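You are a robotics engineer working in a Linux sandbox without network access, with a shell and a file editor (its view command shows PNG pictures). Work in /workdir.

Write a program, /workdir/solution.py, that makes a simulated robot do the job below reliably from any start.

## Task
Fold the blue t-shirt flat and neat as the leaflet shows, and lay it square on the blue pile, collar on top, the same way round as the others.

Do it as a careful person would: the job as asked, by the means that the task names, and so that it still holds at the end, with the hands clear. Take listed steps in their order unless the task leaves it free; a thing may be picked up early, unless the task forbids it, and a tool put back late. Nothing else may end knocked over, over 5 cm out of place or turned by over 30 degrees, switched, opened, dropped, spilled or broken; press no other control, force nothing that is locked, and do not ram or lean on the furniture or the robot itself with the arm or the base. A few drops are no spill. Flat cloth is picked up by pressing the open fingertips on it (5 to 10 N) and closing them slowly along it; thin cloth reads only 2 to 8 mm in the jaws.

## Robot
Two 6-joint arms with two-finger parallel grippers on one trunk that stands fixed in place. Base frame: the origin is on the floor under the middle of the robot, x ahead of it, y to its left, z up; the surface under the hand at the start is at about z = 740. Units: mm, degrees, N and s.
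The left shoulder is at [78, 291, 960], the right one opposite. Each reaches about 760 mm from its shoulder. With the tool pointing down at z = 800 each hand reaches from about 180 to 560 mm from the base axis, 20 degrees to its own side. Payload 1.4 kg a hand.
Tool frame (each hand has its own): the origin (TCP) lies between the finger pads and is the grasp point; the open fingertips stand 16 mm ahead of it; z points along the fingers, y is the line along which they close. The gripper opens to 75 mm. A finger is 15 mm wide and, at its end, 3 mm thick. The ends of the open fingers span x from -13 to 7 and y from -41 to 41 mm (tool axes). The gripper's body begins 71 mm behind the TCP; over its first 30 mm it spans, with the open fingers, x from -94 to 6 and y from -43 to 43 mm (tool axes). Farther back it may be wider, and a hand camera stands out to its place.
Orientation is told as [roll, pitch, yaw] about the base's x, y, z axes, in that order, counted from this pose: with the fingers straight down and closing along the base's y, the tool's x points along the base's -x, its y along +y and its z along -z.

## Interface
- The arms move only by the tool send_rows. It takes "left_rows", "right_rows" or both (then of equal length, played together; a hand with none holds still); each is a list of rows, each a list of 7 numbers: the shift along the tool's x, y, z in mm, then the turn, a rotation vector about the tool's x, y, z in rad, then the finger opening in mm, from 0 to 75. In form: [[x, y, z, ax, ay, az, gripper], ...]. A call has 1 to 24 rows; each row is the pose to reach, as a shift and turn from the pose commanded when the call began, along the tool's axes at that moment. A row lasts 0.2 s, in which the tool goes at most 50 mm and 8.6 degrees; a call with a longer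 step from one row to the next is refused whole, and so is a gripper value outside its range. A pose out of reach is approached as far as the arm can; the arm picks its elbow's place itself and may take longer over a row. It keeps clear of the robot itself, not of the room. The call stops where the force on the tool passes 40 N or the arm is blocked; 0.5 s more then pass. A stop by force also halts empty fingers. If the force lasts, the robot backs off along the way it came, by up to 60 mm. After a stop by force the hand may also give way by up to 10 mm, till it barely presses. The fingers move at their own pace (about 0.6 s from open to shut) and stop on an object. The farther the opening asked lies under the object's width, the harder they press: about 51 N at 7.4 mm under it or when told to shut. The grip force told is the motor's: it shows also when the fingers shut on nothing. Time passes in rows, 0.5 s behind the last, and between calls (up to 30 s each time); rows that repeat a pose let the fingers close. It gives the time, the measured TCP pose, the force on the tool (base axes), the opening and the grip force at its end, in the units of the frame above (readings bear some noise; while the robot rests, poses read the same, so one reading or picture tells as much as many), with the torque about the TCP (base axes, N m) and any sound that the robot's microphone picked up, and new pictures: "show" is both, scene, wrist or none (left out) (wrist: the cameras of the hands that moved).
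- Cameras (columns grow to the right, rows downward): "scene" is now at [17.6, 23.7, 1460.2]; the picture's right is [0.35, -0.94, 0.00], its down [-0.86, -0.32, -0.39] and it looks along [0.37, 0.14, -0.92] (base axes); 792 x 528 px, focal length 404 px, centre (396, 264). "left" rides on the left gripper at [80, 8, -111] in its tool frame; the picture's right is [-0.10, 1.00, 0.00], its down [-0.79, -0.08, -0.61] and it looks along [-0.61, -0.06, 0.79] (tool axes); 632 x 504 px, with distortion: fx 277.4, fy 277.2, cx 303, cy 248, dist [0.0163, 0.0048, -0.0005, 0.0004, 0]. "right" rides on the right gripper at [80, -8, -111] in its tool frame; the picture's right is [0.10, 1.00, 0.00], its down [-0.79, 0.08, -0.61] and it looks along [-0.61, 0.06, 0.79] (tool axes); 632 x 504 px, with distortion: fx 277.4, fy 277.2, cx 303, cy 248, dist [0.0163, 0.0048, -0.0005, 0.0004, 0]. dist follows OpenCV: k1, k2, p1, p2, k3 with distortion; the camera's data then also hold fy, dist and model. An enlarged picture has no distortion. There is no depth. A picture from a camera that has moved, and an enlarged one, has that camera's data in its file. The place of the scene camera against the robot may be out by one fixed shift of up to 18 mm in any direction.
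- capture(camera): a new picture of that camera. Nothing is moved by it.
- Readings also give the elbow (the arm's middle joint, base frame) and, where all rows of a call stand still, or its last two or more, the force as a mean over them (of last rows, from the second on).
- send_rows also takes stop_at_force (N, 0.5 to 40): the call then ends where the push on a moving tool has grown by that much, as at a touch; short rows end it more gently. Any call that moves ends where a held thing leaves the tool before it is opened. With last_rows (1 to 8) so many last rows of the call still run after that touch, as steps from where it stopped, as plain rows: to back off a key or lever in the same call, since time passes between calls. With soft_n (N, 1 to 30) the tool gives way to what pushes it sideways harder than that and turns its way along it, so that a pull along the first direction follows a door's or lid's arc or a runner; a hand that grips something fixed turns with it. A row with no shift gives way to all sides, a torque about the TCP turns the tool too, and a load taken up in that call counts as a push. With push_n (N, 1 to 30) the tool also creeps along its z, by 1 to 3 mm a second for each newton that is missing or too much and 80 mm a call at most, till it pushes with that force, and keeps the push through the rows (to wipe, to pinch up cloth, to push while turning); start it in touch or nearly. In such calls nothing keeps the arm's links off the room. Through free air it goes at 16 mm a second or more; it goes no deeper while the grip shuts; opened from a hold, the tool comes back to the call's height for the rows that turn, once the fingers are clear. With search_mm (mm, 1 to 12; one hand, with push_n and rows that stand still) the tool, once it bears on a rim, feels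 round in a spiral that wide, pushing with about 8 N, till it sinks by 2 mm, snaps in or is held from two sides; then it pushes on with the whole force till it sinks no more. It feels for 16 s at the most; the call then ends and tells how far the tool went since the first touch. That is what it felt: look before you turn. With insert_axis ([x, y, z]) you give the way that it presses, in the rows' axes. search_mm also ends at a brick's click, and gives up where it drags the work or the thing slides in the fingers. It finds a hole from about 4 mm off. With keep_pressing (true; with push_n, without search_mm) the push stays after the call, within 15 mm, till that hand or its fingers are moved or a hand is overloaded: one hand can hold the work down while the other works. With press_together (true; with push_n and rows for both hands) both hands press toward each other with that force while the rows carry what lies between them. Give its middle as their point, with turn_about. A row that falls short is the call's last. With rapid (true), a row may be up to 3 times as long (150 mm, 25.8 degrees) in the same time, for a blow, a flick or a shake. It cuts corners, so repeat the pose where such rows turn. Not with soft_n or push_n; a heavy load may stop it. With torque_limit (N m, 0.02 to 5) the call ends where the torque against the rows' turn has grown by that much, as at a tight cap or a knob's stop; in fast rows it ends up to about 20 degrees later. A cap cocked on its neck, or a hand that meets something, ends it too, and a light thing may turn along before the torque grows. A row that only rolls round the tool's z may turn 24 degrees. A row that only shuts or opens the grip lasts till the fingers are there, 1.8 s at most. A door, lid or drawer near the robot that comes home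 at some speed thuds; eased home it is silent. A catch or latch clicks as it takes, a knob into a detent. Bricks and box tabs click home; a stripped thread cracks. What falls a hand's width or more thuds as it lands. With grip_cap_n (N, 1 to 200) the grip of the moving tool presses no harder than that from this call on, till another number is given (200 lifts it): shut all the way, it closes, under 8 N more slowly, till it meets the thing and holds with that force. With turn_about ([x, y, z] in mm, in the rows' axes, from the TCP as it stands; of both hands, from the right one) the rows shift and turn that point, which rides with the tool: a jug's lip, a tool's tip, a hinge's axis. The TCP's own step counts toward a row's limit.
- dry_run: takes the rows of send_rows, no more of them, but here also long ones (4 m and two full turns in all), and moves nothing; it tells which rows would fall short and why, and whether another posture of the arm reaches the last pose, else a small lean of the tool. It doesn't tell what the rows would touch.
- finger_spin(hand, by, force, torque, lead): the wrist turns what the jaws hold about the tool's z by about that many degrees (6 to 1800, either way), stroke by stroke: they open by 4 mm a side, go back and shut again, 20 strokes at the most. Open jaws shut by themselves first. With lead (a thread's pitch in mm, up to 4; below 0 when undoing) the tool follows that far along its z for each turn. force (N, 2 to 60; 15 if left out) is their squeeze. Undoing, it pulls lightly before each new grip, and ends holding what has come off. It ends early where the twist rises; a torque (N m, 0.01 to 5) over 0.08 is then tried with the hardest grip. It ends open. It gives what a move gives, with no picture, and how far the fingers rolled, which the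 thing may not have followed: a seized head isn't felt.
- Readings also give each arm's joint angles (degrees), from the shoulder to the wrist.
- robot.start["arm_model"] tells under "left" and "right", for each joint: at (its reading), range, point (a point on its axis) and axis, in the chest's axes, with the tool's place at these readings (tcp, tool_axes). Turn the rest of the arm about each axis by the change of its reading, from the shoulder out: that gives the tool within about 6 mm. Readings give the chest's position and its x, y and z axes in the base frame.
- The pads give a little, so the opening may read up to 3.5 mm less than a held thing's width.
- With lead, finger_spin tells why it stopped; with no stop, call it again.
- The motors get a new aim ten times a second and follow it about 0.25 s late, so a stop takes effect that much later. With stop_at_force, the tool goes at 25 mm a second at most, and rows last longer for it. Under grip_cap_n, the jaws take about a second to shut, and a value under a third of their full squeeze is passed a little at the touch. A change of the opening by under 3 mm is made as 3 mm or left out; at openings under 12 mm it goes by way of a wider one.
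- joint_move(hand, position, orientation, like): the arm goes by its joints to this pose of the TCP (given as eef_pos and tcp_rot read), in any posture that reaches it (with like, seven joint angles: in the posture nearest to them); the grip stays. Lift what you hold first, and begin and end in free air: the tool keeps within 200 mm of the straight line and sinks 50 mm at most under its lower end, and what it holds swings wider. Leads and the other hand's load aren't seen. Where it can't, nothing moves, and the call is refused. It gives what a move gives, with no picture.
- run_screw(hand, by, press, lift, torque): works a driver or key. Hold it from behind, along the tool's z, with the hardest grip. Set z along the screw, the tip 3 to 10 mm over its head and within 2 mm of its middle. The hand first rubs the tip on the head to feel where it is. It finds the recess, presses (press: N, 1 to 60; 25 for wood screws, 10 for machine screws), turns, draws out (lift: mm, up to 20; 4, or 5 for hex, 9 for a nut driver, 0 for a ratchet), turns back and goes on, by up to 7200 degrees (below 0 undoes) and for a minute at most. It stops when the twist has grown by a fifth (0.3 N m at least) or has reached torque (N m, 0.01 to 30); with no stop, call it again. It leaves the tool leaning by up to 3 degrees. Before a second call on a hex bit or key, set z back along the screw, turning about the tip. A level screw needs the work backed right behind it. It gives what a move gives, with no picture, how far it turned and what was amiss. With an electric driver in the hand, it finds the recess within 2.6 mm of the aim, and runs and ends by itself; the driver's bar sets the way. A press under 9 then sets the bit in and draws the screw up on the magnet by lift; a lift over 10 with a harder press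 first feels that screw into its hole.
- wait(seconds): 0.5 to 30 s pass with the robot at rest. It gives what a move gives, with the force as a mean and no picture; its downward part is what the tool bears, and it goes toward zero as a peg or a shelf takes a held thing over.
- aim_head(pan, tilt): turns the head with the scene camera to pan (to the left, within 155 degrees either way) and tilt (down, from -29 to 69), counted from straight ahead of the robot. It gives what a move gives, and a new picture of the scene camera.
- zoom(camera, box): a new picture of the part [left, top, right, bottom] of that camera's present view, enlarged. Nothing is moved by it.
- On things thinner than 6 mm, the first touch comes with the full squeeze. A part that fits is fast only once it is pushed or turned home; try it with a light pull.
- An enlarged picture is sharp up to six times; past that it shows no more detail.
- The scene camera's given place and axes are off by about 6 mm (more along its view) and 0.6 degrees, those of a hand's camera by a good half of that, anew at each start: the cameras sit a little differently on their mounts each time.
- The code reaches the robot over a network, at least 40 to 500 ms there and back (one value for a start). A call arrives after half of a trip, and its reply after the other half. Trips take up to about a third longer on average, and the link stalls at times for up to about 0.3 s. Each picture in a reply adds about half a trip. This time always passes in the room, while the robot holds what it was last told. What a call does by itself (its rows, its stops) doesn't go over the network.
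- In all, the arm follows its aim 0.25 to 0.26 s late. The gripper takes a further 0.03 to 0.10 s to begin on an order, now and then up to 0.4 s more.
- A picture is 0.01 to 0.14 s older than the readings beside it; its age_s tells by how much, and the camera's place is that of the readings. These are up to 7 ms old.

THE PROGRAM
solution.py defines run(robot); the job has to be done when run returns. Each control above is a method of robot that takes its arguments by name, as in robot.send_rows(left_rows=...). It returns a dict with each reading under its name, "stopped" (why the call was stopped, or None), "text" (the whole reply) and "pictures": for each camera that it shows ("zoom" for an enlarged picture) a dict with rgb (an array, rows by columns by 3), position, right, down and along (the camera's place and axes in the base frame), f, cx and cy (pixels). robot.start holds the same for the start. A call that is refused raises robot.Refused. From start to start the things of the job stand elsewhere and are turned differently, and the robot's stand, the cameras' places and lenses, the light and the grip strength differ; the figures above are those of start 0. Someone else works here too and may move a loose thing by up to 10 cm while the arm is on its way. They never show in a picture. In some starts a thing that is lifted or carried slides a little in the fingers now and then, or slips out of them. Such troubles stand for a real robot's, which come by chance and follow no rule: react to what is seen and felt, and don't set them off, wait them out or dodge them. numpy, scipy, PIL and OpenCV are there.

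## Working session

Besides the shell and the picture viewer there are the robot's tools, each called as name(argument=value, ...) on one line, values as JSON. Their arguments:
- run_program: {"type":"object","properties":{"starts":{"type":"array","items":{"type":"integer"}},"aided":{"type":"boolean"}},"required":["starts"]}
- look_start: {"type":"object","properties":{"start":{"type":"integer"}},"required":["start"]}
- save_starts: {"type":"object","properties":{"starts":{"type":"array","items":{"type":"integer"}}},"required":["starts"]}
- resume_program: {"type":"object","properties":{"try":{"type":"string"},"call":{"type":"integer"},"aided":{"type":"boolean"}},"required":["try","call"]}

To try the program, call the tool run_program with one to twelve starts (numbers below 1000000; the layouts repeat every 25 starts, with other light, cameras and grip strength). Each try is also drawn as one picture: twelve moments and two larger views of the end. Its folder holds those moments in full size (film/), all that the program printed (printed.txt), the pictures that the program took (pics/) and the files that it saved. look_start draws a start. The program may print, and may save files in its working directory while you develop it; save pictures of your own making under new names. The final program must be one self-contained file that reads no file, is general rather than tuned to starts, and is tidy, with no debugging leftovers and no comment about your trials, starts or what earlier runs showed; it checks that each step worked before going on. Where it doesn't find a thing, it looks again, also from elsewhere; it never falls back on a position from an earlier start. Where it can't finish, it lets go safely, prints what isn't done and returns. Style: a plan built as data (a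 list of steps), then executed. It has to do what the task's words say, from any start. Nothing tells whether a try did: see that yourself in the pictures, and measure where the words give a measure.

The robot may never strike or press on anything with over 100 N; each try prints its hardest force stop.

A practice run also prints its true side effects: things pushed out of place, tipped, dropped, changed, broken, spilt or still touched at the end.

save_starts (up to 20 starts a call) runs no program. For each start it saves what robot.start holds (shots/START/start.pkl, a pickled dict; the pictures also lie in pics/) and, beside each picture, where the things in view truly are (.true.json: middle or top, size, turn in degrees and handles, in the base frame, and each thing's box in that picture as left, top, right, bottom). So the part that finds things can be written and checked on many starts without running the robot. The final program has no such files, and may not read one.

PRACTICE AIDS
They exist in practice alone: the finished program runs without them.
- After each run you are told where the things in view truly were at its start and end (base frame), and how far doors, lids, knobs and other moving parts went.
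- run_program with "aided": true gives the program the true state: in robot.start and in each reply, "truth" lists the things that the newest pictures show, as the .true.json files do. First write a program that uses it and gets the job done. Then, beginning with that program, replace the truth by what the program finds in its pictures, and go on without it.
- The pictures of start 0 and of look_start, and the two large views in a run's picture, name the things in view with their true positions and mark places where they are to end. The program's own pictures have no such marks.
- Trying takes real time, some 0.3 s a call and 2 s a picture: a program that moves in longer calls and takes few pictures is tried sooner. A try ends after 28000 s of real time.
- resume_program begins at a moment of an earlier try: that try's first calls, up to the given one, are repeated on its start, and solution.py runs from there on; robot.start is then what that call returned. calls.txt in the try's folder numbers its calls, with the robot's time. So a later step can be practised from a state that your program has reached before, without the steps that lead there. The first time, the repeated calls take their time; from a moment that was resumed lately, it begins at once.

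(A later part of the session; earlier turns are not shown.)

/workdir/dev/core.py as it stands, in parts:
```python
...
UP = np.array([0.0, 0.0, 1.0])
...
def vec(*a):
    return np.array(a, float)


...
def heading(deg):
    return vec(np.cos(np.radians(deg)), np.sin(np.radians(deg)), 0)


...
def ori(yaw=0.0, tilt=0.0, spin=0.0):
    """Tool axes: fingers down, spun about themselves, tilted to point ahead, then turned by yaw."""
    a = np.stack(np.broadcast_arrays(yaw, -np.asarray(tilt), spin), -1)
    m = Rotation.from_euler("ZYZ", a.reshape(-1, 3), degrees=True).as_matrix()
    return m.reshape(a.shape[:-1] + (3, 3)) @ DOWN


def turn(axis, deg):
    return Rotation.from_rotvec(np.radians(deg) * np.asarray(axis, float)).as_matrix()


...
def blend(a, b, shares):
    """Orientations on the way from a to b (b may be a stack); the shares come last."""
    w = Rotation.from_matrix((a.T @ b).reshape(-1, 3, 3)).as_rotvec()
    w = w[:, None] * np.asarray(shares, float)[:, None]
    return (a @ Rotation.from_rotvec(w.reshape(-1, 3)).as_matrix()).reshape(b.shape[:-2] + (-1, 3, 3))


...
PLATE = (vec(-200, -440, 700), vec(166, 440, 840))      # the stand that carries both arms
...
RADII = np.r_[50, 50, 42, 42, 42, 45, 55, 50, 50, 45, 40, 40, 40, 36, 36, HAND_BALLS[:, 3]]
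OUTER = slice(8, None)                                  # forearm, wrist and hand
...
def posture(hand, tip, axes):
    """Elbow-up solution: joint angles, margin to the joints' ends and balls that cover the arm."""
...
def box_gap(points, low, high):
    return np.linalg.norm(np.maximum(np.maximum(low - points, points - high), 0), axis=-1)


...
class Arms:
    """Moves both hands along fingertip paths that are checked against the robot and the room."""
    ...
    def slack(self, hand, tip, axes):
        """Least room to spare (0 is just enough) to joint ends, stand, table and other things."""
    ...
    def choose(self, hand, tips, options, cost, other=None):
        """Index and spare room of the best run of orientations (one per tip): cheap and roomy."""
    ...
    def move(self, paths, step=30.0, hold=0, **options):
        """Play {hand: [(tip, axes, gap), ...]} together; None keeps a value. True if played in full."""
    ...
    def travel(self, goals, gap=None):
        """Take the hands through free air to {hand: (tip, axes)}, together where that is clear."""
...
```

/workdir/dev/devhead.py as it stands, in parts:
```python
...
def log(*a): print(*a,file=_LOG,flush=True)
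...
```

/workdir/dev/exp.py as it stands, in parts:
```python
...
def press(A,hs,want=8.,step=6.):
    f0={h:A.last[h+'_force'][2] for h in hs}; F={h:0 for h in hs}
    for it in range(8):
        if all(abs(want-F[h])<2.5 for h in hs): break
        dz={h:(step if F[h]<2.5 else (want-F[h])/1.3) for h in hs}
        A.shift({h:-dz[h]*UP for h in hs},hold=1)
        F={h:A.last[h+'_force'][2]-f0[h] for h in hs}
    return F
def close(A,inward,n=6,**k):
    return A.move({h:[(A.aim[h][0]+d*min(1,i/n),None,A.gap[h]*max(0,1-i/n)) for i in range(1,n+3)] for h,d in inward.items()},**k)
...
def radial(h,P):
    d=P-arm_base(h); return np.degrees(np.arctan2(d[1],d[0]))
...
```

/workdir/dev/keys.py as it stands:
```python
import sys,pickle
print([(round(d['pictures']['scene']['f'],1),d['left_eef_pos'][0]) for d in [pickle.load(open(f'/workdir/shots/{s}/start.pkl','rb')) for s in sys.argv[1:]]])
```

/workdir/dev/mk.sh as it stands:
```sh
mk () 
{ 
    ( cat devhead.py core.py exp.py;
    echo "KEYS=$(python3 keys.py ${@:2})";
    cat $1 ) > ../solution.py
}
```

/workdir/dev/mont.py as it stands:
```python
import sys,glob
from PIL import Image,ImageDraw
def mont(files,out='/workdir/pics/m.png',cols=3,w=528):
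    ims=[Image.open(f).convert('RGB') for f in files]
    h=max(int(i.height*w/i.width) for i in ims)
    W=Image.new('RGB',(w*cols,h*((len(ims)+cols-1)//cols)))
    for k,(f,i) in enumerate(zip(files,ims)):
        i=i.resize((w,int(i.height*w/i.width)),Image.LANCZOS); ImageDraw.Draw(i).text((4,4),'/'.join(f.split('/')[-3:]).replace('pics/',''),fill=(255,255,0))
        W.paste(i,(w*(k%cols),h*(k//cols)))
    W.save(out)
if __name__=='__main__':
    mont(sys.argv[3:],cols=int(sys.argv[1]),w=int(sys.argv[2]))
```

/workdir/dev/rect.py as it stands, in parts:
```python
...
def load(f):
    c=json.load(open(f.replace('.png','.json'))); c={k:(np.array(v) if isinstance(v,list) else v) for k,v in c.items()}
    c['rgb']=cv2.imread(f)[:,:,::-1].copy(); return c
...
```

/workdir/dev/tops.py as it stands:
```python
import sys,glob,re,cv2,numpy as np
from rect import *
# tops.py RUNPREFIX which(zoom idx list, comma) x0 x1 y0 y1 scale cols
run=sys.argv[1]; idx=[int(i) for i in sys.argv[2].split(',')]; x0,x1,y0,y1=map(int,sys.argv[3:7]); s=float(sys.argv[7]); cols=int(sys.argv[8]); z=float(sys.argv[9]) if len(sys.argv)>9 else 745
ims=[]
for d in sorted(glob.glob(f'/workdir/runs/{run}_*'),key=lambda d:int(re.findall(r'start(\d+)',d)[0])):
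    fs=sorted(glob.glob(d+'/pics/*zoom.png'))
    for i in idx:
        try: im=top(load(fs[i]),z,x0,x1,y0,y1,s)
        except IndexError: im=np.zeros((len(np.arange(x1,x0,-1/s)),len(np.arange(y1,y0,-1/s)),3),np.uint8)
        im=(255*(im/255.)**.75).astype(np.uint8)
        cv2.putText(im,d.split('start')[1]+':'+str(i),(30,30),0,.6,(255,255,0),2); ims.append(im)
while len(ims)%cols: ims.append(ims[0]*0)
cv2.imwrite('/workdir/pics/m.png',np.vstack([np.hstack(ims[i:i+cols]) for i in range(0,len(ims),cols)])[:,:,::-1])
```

```bash
cd /workdir/dev; cat ../runs/012_start11/log.txt | cut -c1-170; ls ../runs/012_start11/pics; python3 tops.py 012 0,1 150 720 -200 200 1.3 2 755; cp ../pics/m.png ../pics/a.png; python3 mont.py 3 600 $(ls ../runs/012_start11/pics/*.png | grep -v zoom | tail -7)
```

```text
drag 35.0 45.0 17.085972679040424
travel lack 0 [('left', 'right')]
  t=58.9 r aim [603.  -3. 790.] err [-1.8  0.1 -1.2] ori [ 79.  24. -26.] F [-2.6, -1.0, 1.0] gap 0.0 gf 35.0
  t=60.3 r aim [603.  -3. 750.] err [-1.3  1.1 -0. ] ori [ 79.  24. -26.] F [-0.5, 0.9, -0.1] gap 0.0 gf 34.8
  t=61.7 r aim [603.  -3. 744.] err [-1.9  0.9 -0.1] ori [ 79.  24. -26.] F [-1.3, -0.7, 1.4] gap 0.0 gf 34.8
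  t=63.1 r aim [603.  -3. 738.] err [1.3 2.5 4.1] ori [ 80.  24. -27.] F [-0.4, 0.7, 4.0] gap 0.0 gf 35.0
  t=64.9 r aim [628.  -3. 738.] err [1.3 3.2 4.1] ori [ 80.  24. -27.] F [-2.6, -0.7, 2.2] gap 0.0 gf 34.7
  t=66.3 r aim [628.  -3. 788.] err [-1.2 -0.1 -2.1] ori [ 79.  24. -26.] F [0.7, 1.0, -0.8] gap 0.0 gf 34.9
travel lack 0 [('left', 'right')]
  t=72.2 l aim [200. 480. 965.] err [-0.1  1.2 -0.3] ori [30.  0.  0.] F [0.4, 0.6, -0.4] gap 24.5 gf 0.1
  t=72.2 r aim [ 200. -480.  965.] err [0.3 0.2 0.2] ori [-30.  -0.  -0.] F [0.4, -0.5, 0.3] gap 0.0 gf 35.4
TRUTH [[218.0, -52.0, 754.0], [215.0, 45.0, 759.0], [551.0, -59.0, 767.0], [555.0, 20.0, 758.0]] 769.0 [650.0, 0.0, 742.0]
hem room [np.float64(7.0), np.float64(7.0)]
travel lack 0 [('left', 'right')]
  t=78.8 l aim [235.  62. 810.] err [-1.9  1.2  0.4] ori [-90.  30.  -0.] F [-0.4, -0.4, 0.2] gap 36.4 gf 0.1
  t=78.8 r aim [235. -62. 810.] err [-1.5 -0.2  0.4] ori [90. 30.  0.] F [-0.8, -0.3, 0.5] gap 36.0 gf 0.1
  t=80.2 l aim [235.  62. 752.] err [-1.   1.3 -0.3] ori [-90.  30.  -0.] F [-0.8, -0.2, 0.9] gap 36.4 gf 0.1
  t=80.2 r aim [235. -62. 752.] err [-0.9 -0.1  0.6] ori [90. 30.  0.] F [-0.4, -1.4, 0.9] gap 36.0 gf 0.1
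  t=81.6 l aim [235.  62. 746.] err [-0.9  1.4  0. ] ori [-90.  30.  -0.] F [-0.3, 0.1, 0.1] gap 36.4 gf 0.1
  t=81.6 r aim [235. -62. 746.] err [-1.1 -0.5  0.4] ori [90. 30.  0.] F [-0.1, 0.6, 2.4] gap 36.0 gf 0.3
  t=83.0 l aim [235.  62. 740.] err [ 1.5 -2.4  2.6] ori [-90.  31.   0.] F [-2.3, 1.6, 9.2] gap 36.2 gf 0.0
  t=83.0 r aim [235. -62. 740.] err [0.9 5.2 4.7] ori [90. 31. -0.] F [-2.0, -3.6, 15.3] gap 36.0 gf 0.0
  t=84.4 l aim [235.   62.  740.2] err [ 1.5 -2.5  2.3] ori [-90.  31.   0.] F [-2.1, 1.9, 9.3] gap 36.2 gf 0.0
  t=84.4 r aim [235.  -62.  744.9] err [-0.1  4.   2.1] ori [90. 31.  0.] F [0.3, 0.2, 0.5] gap 36.0 gf 0.4
  t=85.9 l aim [235.   62.  740.5] err [ 1.5 -2.5  2. ] ori [-90.  31.   0.] F [-0.8, 1.2, 8.4] gap 36.4 gf 0.1
  t=85.9 r aim [235.  -62.  738.9] err [1.1 6.1 5.3] ori [90. 31. -0.] F [-2.6, -4.5, 17.0] gap 36.0 gf 0.1
  t=87.3 l aim [235.   62.  740.2] err [ 1.5 -2.5  2.4] ori [-90.  31.   0.] F [-2.0, 2.9, 8.9] gap 36.2 gf 0.1
  t=87.3 r aim [235.  -62.  745.2] err [0.2 4.  1.6] ori [90. 31.  0.] F [0.3, -0.2, -0.2] gap 36.0 gf 0.3
  t=88.7 l aim [235.   62.  740.2] err [ 1.5 -2.5  2.4] ori [-90.  31.   0.] F [-1.8, 1.4, 8.7] gap 36.4 gf 0.0
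  t=88.7 r aim [235.  -62.  739.2] err [1.4 6.9 5. ] ori [90. 32. -0.] F [-2.0, -3.9, 15.9] gap 36.0 gf 0.2
  t=90.1 l aim [235.  62. 740.] err [ 1.5 -2.6  2.6] ori [-90.  31.   0.] F [-1.4, 1.8, 9.9] gap 36.2 gf 0.1
  t=90.1 r aim [235.  -62.  744.5] err [0.4 4.9 2. ] ori [90. 31. -0.] F [0.8, 1.0, 1.2] gap 36.0 gf 0.5
  t=91.5 l aim [235.   62.  740.8] err [ 1.9 -2.4  2.1] ori [-90.  31.   0.] F [-0.8, 1.3, 6.1] gap 36.4 gf 0.2
  t=91.5 r aim [235.  -62.  738.5] err [1.3 7.1 5.8] ori [90. 32. -0.] F [-1.9, -3.9, 17.2] gap 36.0 gf 0.5
  t=95.1 l aim [253.   62.  740.8] err [-1.4 -4.8  2.9] ori [-91.  32.  -0.] F [-0.8, 1.6, 4.4] gap 4.8 gf 51.3
  t=95.1 r aim [253.  -62.  738.5] err [-1.1 10.9  6.2] ori [90. 33.  0.] F [-2.3, -1.8, 13.9] gap 3.7 gf 50.7
  t=98.1 l aim [230.  62. 930.] err [ 0.5  0.5 -1.1] ori [-91.  30.   0.] F [0.7, -0.4, -1.3] gap 4.6 gf 51.3
  t=98.1 r aim [230. -62. 930.] err [-0.5  1.2  0.5] ori [90. 30. -0.] F [0.0, 0.5, -0.4] gap 3.7 gf 51.2
TRUTH [[228.0, -47.0, 937.0], [227.0, 49.0, 944.0], [436.0, -58.0, 767.0], [439.0, 21.0, 757.0]] [533.0, 3.0, 742.0]
carry left [0. 0. 0.] room 10.493190455099011
carry right [0. 0. 0.] room 10.493190455099011
carry left [0. 0. 0.] room 10.493190455099011
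  t=103.0 l aim [479.  62. 770.] err [ 0.7 -0.7  1.9] ori [-79.  28. -22.] F [-0.3, -0.1, 0.2] gap 4.4 gf 50.6
  t=103.0 r aim [479. -62. 770.] err [0.6 1.3 1.1] ori [79. 28. 22.] F [-0.8, 0.3, 0.5] gap 3.6 gf 50.8
  t=110.7 l aim [504.  62. 830.] err [-17.8   1.8 -61. ] ori [-78.  28. -24.] F [1.6, 0.1, 0.2] gap 24.5 gf 0.1
  t=110.7 r aim [504. -62. 830.] err [-14.2   0.4 -59.4] ori [78. 28. 23.] F [-0.7, -0.3, 1.2] gap 23.5 gf 0.1
  > left hand out of reach, approached as far as the arm can: row 4 (row 4: joint 4 at its end (1 is at the shoulder); short by 13.0 mm and 0.0 degrees)
  > right hand out of reach, approached as far as the arm can: row 4 (row 4: joint 4 at its end (1 is at the shoulder); short by 14.0 mm and 0.0 degrees)
travel lack 0 [('left', 'right')]
  t=116.5 l aim [200. 480. 965.] err [ 2.4  0.8 -5.4] ori [30.  0. -1.] F [0.8, 1.1, -0.6] gap 24.5 gf 0.0
  t=116.5 r aim [ 200. -480.  965.] err [ 1.8 -0.9 -0.1] ori [-29.   0.   0.] F [0.1, -1.3, 0.1] gap 23.5 gf 0.1
TRUTH [[529.0, -56.0, 747.0], [525.0, 47.0, 753.0], [435.0, -63.0, 758.0], [439.0, 21.0, 755.0]] 779.0 [533.0, 3.0, 742.0]
028_zoom.json
028_zoom.png
039_zoom.json
039_zoom.png
053_left.json
053_left.png
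056_left.json
056_left.png
056_right.json
056_right.png
056_scene.json
056_scene.png
057_left.json
057_left.png
057_right.json
057_right.png
057_scene.json
057_scene.png
062_zoom.json
062_zoom.png
```

View /workdir/pics/a.png

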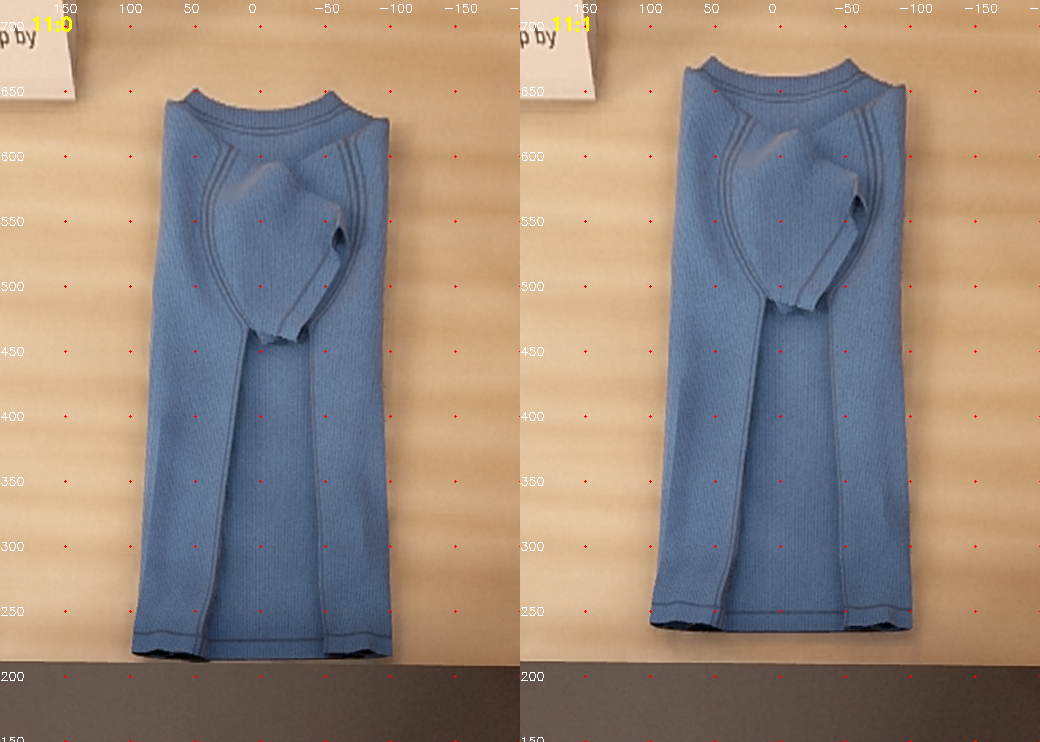

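View /workdir/pics/m.png

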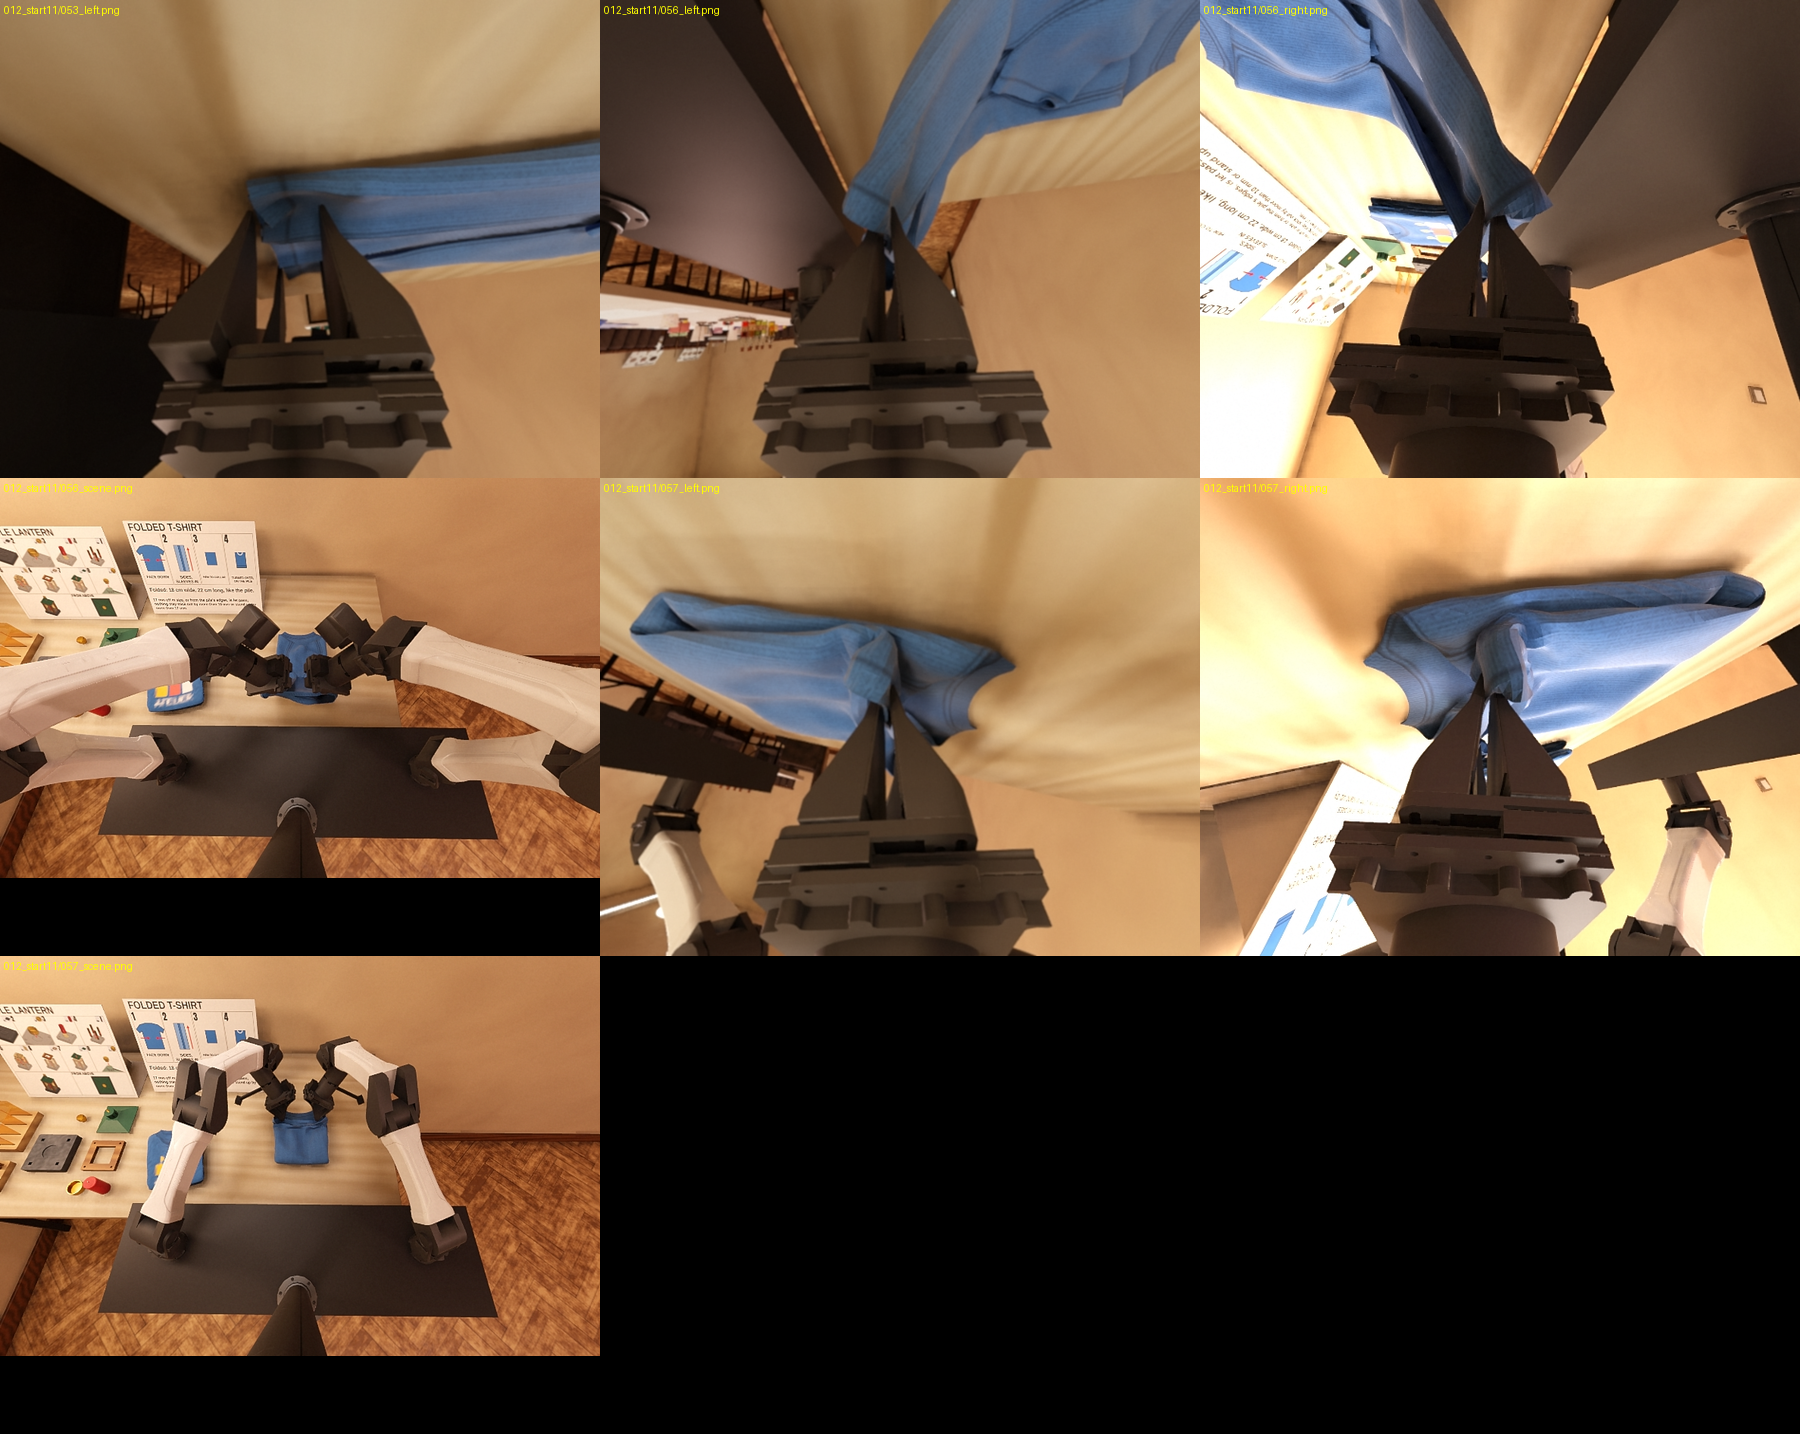

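```bash
cd /workdir/dev; python3 tops.py 012 2 280 620 -150 150 2 1 762; cp ../pics/m.png ../pics/a.png; ls ../runs/012_start11/film; cat ../runs/012_start11/calls.txt | tail -8
```

```text
00_0s.png
01_13s.png
02_26s.png
03_32s.png
04_46s.png
05_59s.png
06_72s.png
07_84s.png
08_95s.png
09_98s.png
10_111s.png
11_118s.png
37 91.5 s send_rows
38 92.1 s capture
39 95.1 s send_rows
40 98.1 s send_rows
41 103.0 s send_rows
42 110.7 s send_rows
43 116.5 s send_rows
44 117.0 s zoom
```

View /workdir/pics/a.png

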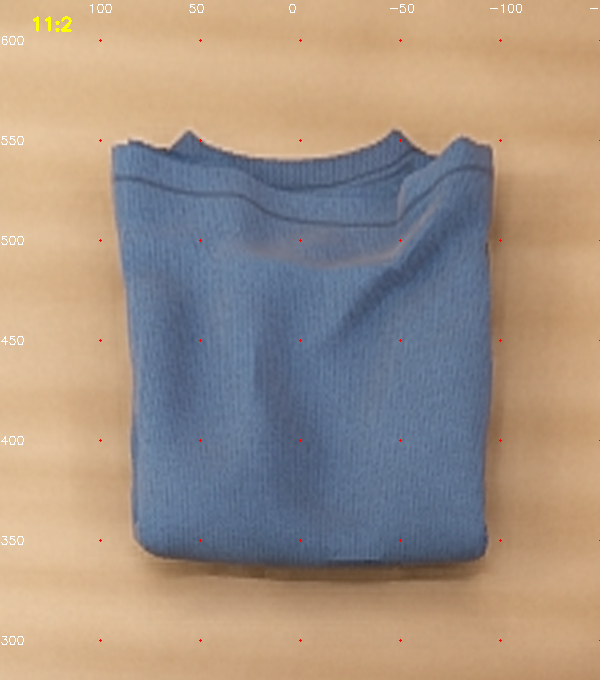

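View /workdir/runs/012_start11/film.png

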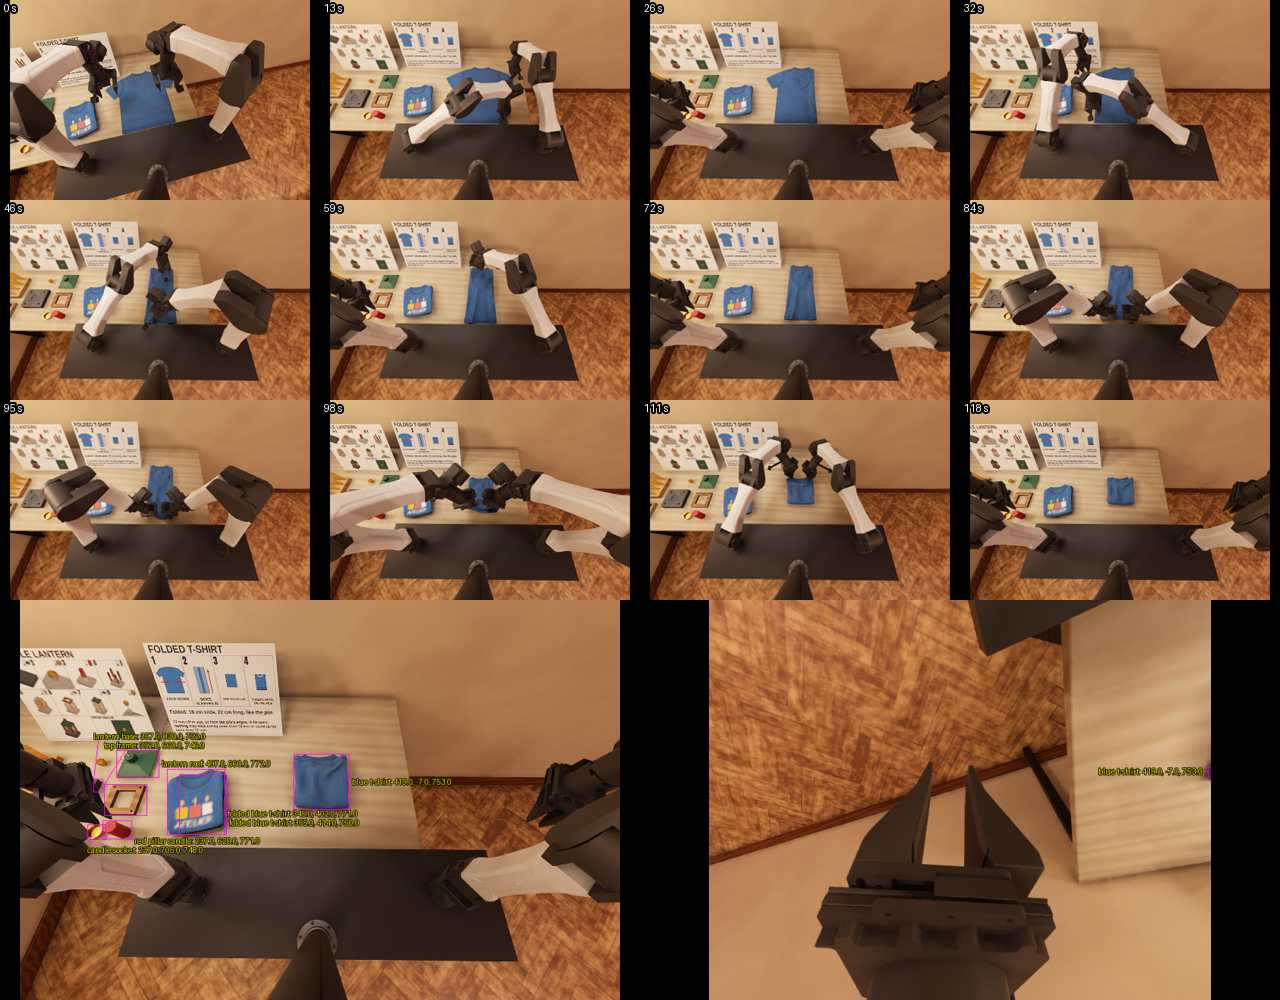

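```bash
cd /workdir/dev; grep -n "def layouts" -A22 geo.py; cat > t_pile.py <<'E'
exec(open('core.py').read())
import json,glob
for k in range(25):
    T={}
    for f in glob.glob(f'/workdir/shots/{k}/pics/*.true.json')+glob.glob(f'/workdir/shots/{k+25}/pics/*.true.json'):
        for t in json.load(open(f))['things']:
            if t['name']=='folded blue t-shirt' and t['centre'][2]<760: continue
            T[t['name']]=t
    p=T.get('folded blue t-shirt'); s=T['blue t-shirt']; oc=np.array(s['own_corners']); h=(oc[0]+oc[1])/2
    if not p: print(k,'nopile'); continue
    a=p['yaw']+90; c=vec(*p['centre'][:2],795); n=c-100*heading(a); f=c+114*heading(a)
    out=[]
    for tl in (-20,-10,0,10,20,30,40,50):
        side=np.arange(-30,31,10.)
        R=np.array([turn(heading(a),x)@ori(a,tl,90) for x in side]); q,m,b=posture('left',n,R)
        room=np.minimum(3*(m-3),(box_gap(b[...,OUTER,:],*PLATE)-RADII[OUTER]).min(-1)-12)
        out.append('%4d'%room.max())
    l=T.get('leaflet'); 
    print(k,h[:2].round(),'pile',c[:2],a,'near',n[:2].round(),'J6',round(a+90-np.degrees(np.arctan2(n[1]-300,n[0]-60))),''.join(out),l and (l['centre'],l['yaw']))
E
python3 t_pile.py
```

```text
38:def layouts():
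39-    out=[]
40-    for s in range(25):
41-        T=[t for c in['scene','left','right'] for t in json.load(open(f'/workdir/shots/{s}/pics/000_{c}.true.json'))['things']]
42-        t=[t for t in T if 'neck' in t][0]; oc=np.array(t['own_corners']); h=(oc[0]+oc[1])/2; n=np.array(t['neck']); h[2]=740
43-        P=[t for t in T if t['name'].startswith('folded') and t['centre'][2]>765]
44-        out.append((h,np.degrees(np.arctan2(*(n-h)[1::-1])),P[0] if P else None))
45-    return out
46-if __name__=='__main__':
47-    np.set_printoptions(precision=1,suppress=True,linewidth=200)
48-    R=Ro.from_euler('xyz',[89.8,0.1,-130],degrees=True).as_matrix()@DOWN
49-    print(np.array(posture('left',V(518.9,-59.7,1100.1)+16*R[:,2],R)[3]))
50-    for pl,pr in [(V(238.9,-213.9,848.9),V(552.7,-285.7,818.3)),(V(238.1,-181.1,845.2),V(550.4,-213.1,807.1)),(V(238.5,-158.3,892.9),V(550.9,-188.4,861.5)),(V(229.1,-228.3,810.4),V(555,-306,791))]:
51-        Rl=ori(-42.6,27.2);Rr=ori(2.3,27.6)
52-        a=posture('left',pl+16*Rl[:,2],Rl);b=posture('right',pr+16*Rr[:,2],Rr); print(between(a[1],b[1],a[2]),room(a[1],a[2]))
53-    Y,T=np.meshgrid(np.arange(-150,151,15),np.arange(-20,41,5));Y=Y.ravel();T=T.ravel();Rs=ori(Y,T)
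54-    for k,(h,a,P) in enumerate(layouts()):
55-        Rz=Ro.from_euler('z',a,degrees=True).as_matrix(); S=lambda u,v,z=0:h+Rz@V(u,v,z)
56-        line=f'{k} {h[:2]} '
57-        for s in(1,-1):
58-            far,near=('right','left') if s<0 else ('left','right')
59-            un=max(15,235-h[0])
60-            res=[]
0 [254.  33.] pile [532. 446.] 1.0 near [432. 444.] J6 70   35  91 130 150 161 156 137 104 None
1 [197.  -0.] pile [331. 366.] 20.0 near [237. 332.] J6 100   46  34  23  10  -3 -15 -27 -36 None
2 [174.  14.] pile [356. 450.] -21.0 near [263. 486.] J6 26   91  90  84  85  73  69  62  49 None
3 [197.  -0.] pile [373. 442.] -25.0 near [282. 484.] J6 25   97  89  93  79  80  65  67  52 ([737.0, 323.0, 873.0], -91.0)
4 [ 216. -138.] pile [464. 295.] -27.0 near [375. 340.] J6 56  103 135 132 138 140 133 110  86 None
5 [219. -78.] pile [427. 356.] -16.0 near [331. 384.] J6 57  107 123 115 104  94  77  62  50 None
6 [178. -24.] pile [387. 432.] 10.0 near [289. 415.] J6 73   86  82  69  55  40  25   7  -6 None
7 [170.  62.] pile [353. 452.] 1.0 near [253. 450.] J6 53   68  61  55  44  34  25  16   9 None
8 nopile
9 [178. -26.] pile [427. 434.] 23.0 near [335. 395.] J6 94   68 106  89  80  71  48  18  -4 None
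10 [ 200. -157.] pile [385. 347.] -13.0 near [288. 369.] J6 60   95  85  73  59  47  30  15   2 None
11 [197.  -0.] pile [345. 402.] 12.0 near [247. 381.] J6 79   58  46  32  18   3 -13 -24 -36 ([725.0, 355.0, 873.0], -90.0)
12 [296. 100.] pile [468. 488.] 30.0 near [381. 438.] J6 97   44  88 124 110  94  77  57  29 None
13 [176.  24.] pile [374. 436.] -11.0 near [276. 455.] J6 43   90  85  80  76  66  57  47  38 None
14 [296. 100.] pile [423. 475.] 0.0 near [323. 475.] J6 56  102 117 110 107 100  87  73  59 None
15 [225. -54.] pile [470. 322.] 16.0 near [374. 294.] J6 107   73 112  99  84  66  41  39  22 None
16 [196.   0.] pile [400. 425.] -18.0 near [305. 456.] J6 40  108 108 104  94  90  85  65  45 ([739.0, 361.0, 873.0], -87.0)
17 [266.  64.] pile [397. 413.] -6.0 near [298. 423.] J6 57  102  92  80  70  58  44  29  17 None
18 [200.  46.] pile [376. 472.] -17.0 near [280. 501.] J6 31   98  98  98  83  83  70  69  53 None
19 [178. -52.] pile [327. 365.] -23.0 near [235. 404.] J6 36   57  49  37  26  16   7   0  -6 None
20 [180. -54.] pile [367. 316.] 12.0 near [269. 295.] J6 103   72  58  44  33  19   5  -6 -35 None
21 [197.  -0.] pile [407. 397.] -10.0 near [309. 414.] J6 55  109 102  92  82  70  55  40  28 ([718.0, 356.0, 873.0], -89.0)
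22 [247.  50.] pile [467. 448.] 24.0 near [376. 407.] J6 95   51  93 120 105  90  74  44  18 None
23 [172.  48.] pile [348. 474.] 10.0 near [250. 457.] J6 60   64  60  48  37  27  18   9   1 ([716.0, 412.0, 873.0], -92.0)
24 [222. 120.] pile [407. 493.] 19.0 near [312. 460.] J6 77   70 104  93  82  65  50  30  17 None
```

```bash
cd /workdir/dev; cat >> exp.py <<'E'
def turn_over(A,E,a,C,b,OP=50,out=8,scoop=15,place=15,HL=235,over=25,pics=True,rel=30,sweep=15,HALF=112,low=30):
    h='left'; fa=heading(a); fb=heading(b); R=ori(a,scoop,-90)
    c=E+fa*(OP/2-out)+UP*(OP/2*np.sin(np.radians(scoop)))
    A.travel({h:(c+70*UP,R)},gap={h:OP}); A.move({h:[(c+14*UP,None,None)]}); press(A,[h])
    if pics: A.robot.capture(camera=h)
    close(A,{h:fa*OP*.3-UP*(OP/2*np.sin(np.radians(scoop)))},n=7)
    p0=A.aim[h][0]; up=p0*vec(1,1,0)+fa*90+UP*(740+HL+25)
    far=C+fb*(HALF+over); far[2]=740+HL+25
    def pick(p,spin,yaw):
        tl=np.arange(0,61,5.); Rs=ori(radial(h,p),tl,yaw+spin-radial(h,p))
        i,room=A.choose(h,p[None],Rs[:,None],tl*.3); log('pick',p,tl[i],room); return Rs[i]
    A.move({h:[(up,pick(up,-90,a),0)]},step=25,show='both')
    path=[]
    for s in np.linspace(0,1,9)[1:]:
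        p=up+(far-up)*s; path.append((p,pick(p,-90+180*s,a+(b-a)*s),0))
    A.move({h:path},step=25,hold=2,show='both')
    grip=OP*.8-out
    end=C-fb*(HALF-grip); end[2]=782+low
    start=far-UP*35; T=np.linspace(0,np.pi/2,11)[1:]; Rs=blend(A.aim[h][1],ori(b,place,90),T/T[-1])
    path=[(start,None,0)]+[(vec(*(start+(end-start)*np.sin(t))[:2],start[2]+(end-start)[2]*(.5*(1-np.cos(t))+.5*t/T[-1])),r,0) for t,r in zip(T,Rs)]
    log('room',[round(float(A.slack(h,p,r)[0])) for p,r,_ in path[1:]])
    A.move({h:path[:5]},step=20,show='both'); A.move({h:path[5:]},step=20,show='both')
    A.move({h:[(None,None,rel)]*2+[(end-fb*sweep,None,rel),(end-fb*sweep+60*UP,None,rel)]},step=12)
E
cat > e7.py <<'E'
def run(robot):
    A=Arms(robot)
    turn_over(A,vec(322,-5,740),0,vec(345,402,782),12)
    A.travel({'left':(vec(330,0,965),ori(-40))}); robot.aim_head(pan=45,tilt=55); L=robot.zoom(camera='scene',box=[276,184,516,344]); log(L['truth'])
E
. ./mk.sh; mk e7.py 11; python3 fake.py 11; grep -v '^  ' log.txt | cut -c1-200
```

```text
Failed no clear way for the arms
start 11 sim t 0 cpu 0.0
travel lack 35.615335080986476 [('left', 'right')]
```

```bash
cd /workdir/dev; sed -i 's/    A=Arms(robot)$/    A=Arms(robot); A.travel({"right":PARK["right"]})/' e7.py; . ./mk.sh; mk e7.py 11; python3 fake.py 11; grep -v '^  ' log.txt | cut -c1-200
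```

```text
FAKE t=42.6 left joint -1.2
FAKE t=42.8 left joint -3.0
FAKE t=43.0 left joint -5.4
start 11 sim t 44 cpu 0.2
travel lack 0 [('left', 'right')]
travel lack 0 [('left', 'right')]
pick [ 444.   -5. 1000.] 20.0 18.740318834617597
pick [ 448.4   49.4 1000. ] 20.0 33.596669691302736
pick [ 452.8  103.9 1000. ] 20.0 41.866592712081086
pick [ 457.1  158.3 1000. ] 15.0 20.691959669798365
pick [ 461.5  212.7 1000. ] 15.0 27.124600865909372
pick [ 465.9  267.2 1000. ] 15.0 31.56358021027377
pick [ 470.3  321.6 1000. ] 15.0 34.57932189344184
pick [ 474.6  376.  1000. ] 15.0 36.44069625894399
pick [ 479.   430.5 1000. ] 15.0 37.106257231672856
room [77, 88, 99, 108, 117, 113, 88, 65, 46, 30]
travel lack 0 [('left', 'right')]
[{'name': 'blue t-shirt', 'centre': [428.0, 0.0, 742.0], 'corners': [[196.0, 167.0, 742.0], [197.0, -166.0, 742.0], [543.0, -252.0, 743.0], [543.0, 253.0, 743.0]], 'top_z': 748.0, 'own_corners': [[197
```

```bash
cd /workdir/dev; sed -i "s/A.travel({'left':(vec(330,0,965),ori(-40))})/A.travel({'left':(vec(130,520,965),ori(60))})/" e7.py; . ./mk.sh; mk e7.py 11; python3 fake.py 11
```

```text
start 11 sim t 42 cpu 0.2
```

resume_program(try="012_start11", call=44, aided=true)

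```text
start 11: the program ran to its end; ended at 168 s after 18 calls; force stops 0; side effects: none; picture: runs/013_start11/film.png
truly, at the start (base frame, mm): blue t-shirt middle [428.0, 0.0, 742.0], its own corners (two of the hem, then the upper outer ends) [[197.0, -166.0, 742.0], [196.0, 167.0, 742.0], [543.0, 253.0, 743.0], [543.0, -252.0, 743.0]], the middle of its top edge [631.0, 0.0, 742.0], 100% lying open; folded blue t-shirt middle [345.0, 402.0, 771.0], turned -78.0 degrees; folded blue t-shirt middle [355.0, 414.0, 750.0], turned -80.0 degrees; leaflet middle [725.0, 355.0, 873.0], turned -90.0 degrees
truly, at the end (base frame, mm): blue t-shirt middle [352.0, 400.0, 800.0], its own corners (two of the hem, then the upper outer ends) [[398.0, 441.0, 783.0], [456.0, 327.0, 774.0], [379.0, 468.0, 801.0], [409.0, 380.0, 794.0]], the middle of its top edge [446.0, 418.0, 785.0], 26% lying open; red pillar candle middle [237.0, 620.0, 771.0], turned 90.0 degrees; candle socket middle [237.0, 705.0, 748.0], turned 90.0 degrees; folded blue t-shirt middle [345.0, 402.0, 771.0], turned -78.0 degrees; folded blue t-shirt middle [355.0, 414.0, 750.0], turned -80.0 degrees; top frame middle [352.0, 660.0, 746.0], turned -90.0 degrees; lantern base middle [357.0, 830.0, 752.0], turned -90.0 degrees
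```

```bash
cd /workdir/dev; cat ../runs/013_start11/log.txt | grep -v pick | cut -c1-170; python3 mont.py 4 480 $(ls ../runs/013_start11/pics/*.png | tail -15 | grep -v right)
```

```text
travel lack 0 [('left', 'right')]
  t=120.7 r aim [ 200. -480.  965.] err [ 0.  -0.2 -0.1] ori [-30.   0.  -0.] F [0.6, 0.2, 0.7] gap 23.5 gf 0.0
travel lack 0 [('left', 'right')]
  t=126.5 l aim [339.   -5.  816.5] err [-0.  -0.4 -0.7] ori [-90.  -0.  15.] F [-0.7, 1.6, -0.1] gap 49.8 gf 0.1
  t=127.9 l aim [339.   -5.  760.5] err [-0.6 -0.8 -0.3] ori [-90.  -0.  15.] F [-0.9, 0.4, 0.1] gap 49.8 gf 0.1
  t=129.3 l aim [339.   -5.  754.5] err [-0.3 -0.1 -1.2] ori [-90.  -0.  15.] F [-1.2, 0.7, -0.6] gap 49.8 gf 0.0
  t=130.7 l aim [339.   -5.  748.5] err [-0.2  0.5  0.3] ori [-90.  -0.  15.] F [-1.3, 0.2, 1.2] gap 49.8 gf 0.4
  t=132.1 l aim [339.   -5.  742.5] err [-0.5  1.1  5.1] ori [-90.  -0.  15.] F [-3.1, 1.1, 12.3] gap 49.6 gf 0.2
  t=133.4 l aim [339.   -5.  745.7] err [-0.6  0.5  2.3] ori [-90.  -0.  15.] F [-2.2, 1.6, 6.1] gap 49.8 gf 0.1
  t=137.0 l aim [354.   -5.  739.2] err [-0.6  1.2  3.8] ori [-90.  -1.  15.] F [-2.4, 0.0, 8.5] gap 6.0 gf 5.5
  t=140.7 l aim [ 444.   -5. 1000.] err [ 0.3  0.9 -0.7] ori [-91.  12.  16.] F [1.1, -0.8, 1.6] gap 3.6 gf 51.3
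  t=147.0 l aim [ 470.3  321.6 1000. ] err [-1.   1.7 -1.6] ori [ 54.  10. -11.] F [-2.0, -0.8, -0.7] gap 3.6 gf 51.0
  t=150.5 l aim [ 479.   430.5 1000. ] err [-0.5  0.8 -0.8] ori [102.   2. -15.] F [-1.2, -0.2, 0.1] gap 3.6 gf 50.8
room [77, 88, 99, 108, 117, 113, 88, 65, 46, 30]
  t=153.9 l aim [354.2 404.  919.8] err [-0.3  0.3 -0.8] ori [102.   1. -15.] F [1.1, 0.6, -0.4] gap 3.6 gf 51.5
  t=157.6 l aim [266.7 385.4 812. ] err [0.5 0.4 0.5] ori [102.   0. -15.] F [-0.5, -0.3, 0.0] gap 3.6 gf 51.4
  t=161.1 l aim [252.1 382.2 872. ] err [-0.5  0.4 -1.7] ori [102.   0. -15.] F [-0.8, 0.0, -0.1] gap 30.4 gf 0.2
travel lack 0 [('left', 'right')]
  t=164.6 l aim [130. 520. 965.] err [ 0.3 -0.1 -0.9] ori [60.  0. -0.] F [0.0, 0.4, -0.7] gap 30.4 gf 0.0
[{'name': 'blue t-shirt', 'centre': [352.0, 400.0, 800.0], 'corners': [[245.0, 458.0, 805.0], [285.0, 302.0, 807.0], [464.0, 319.0, 771.0], [438.0, 488.0, 787.0]], 'top_z
```

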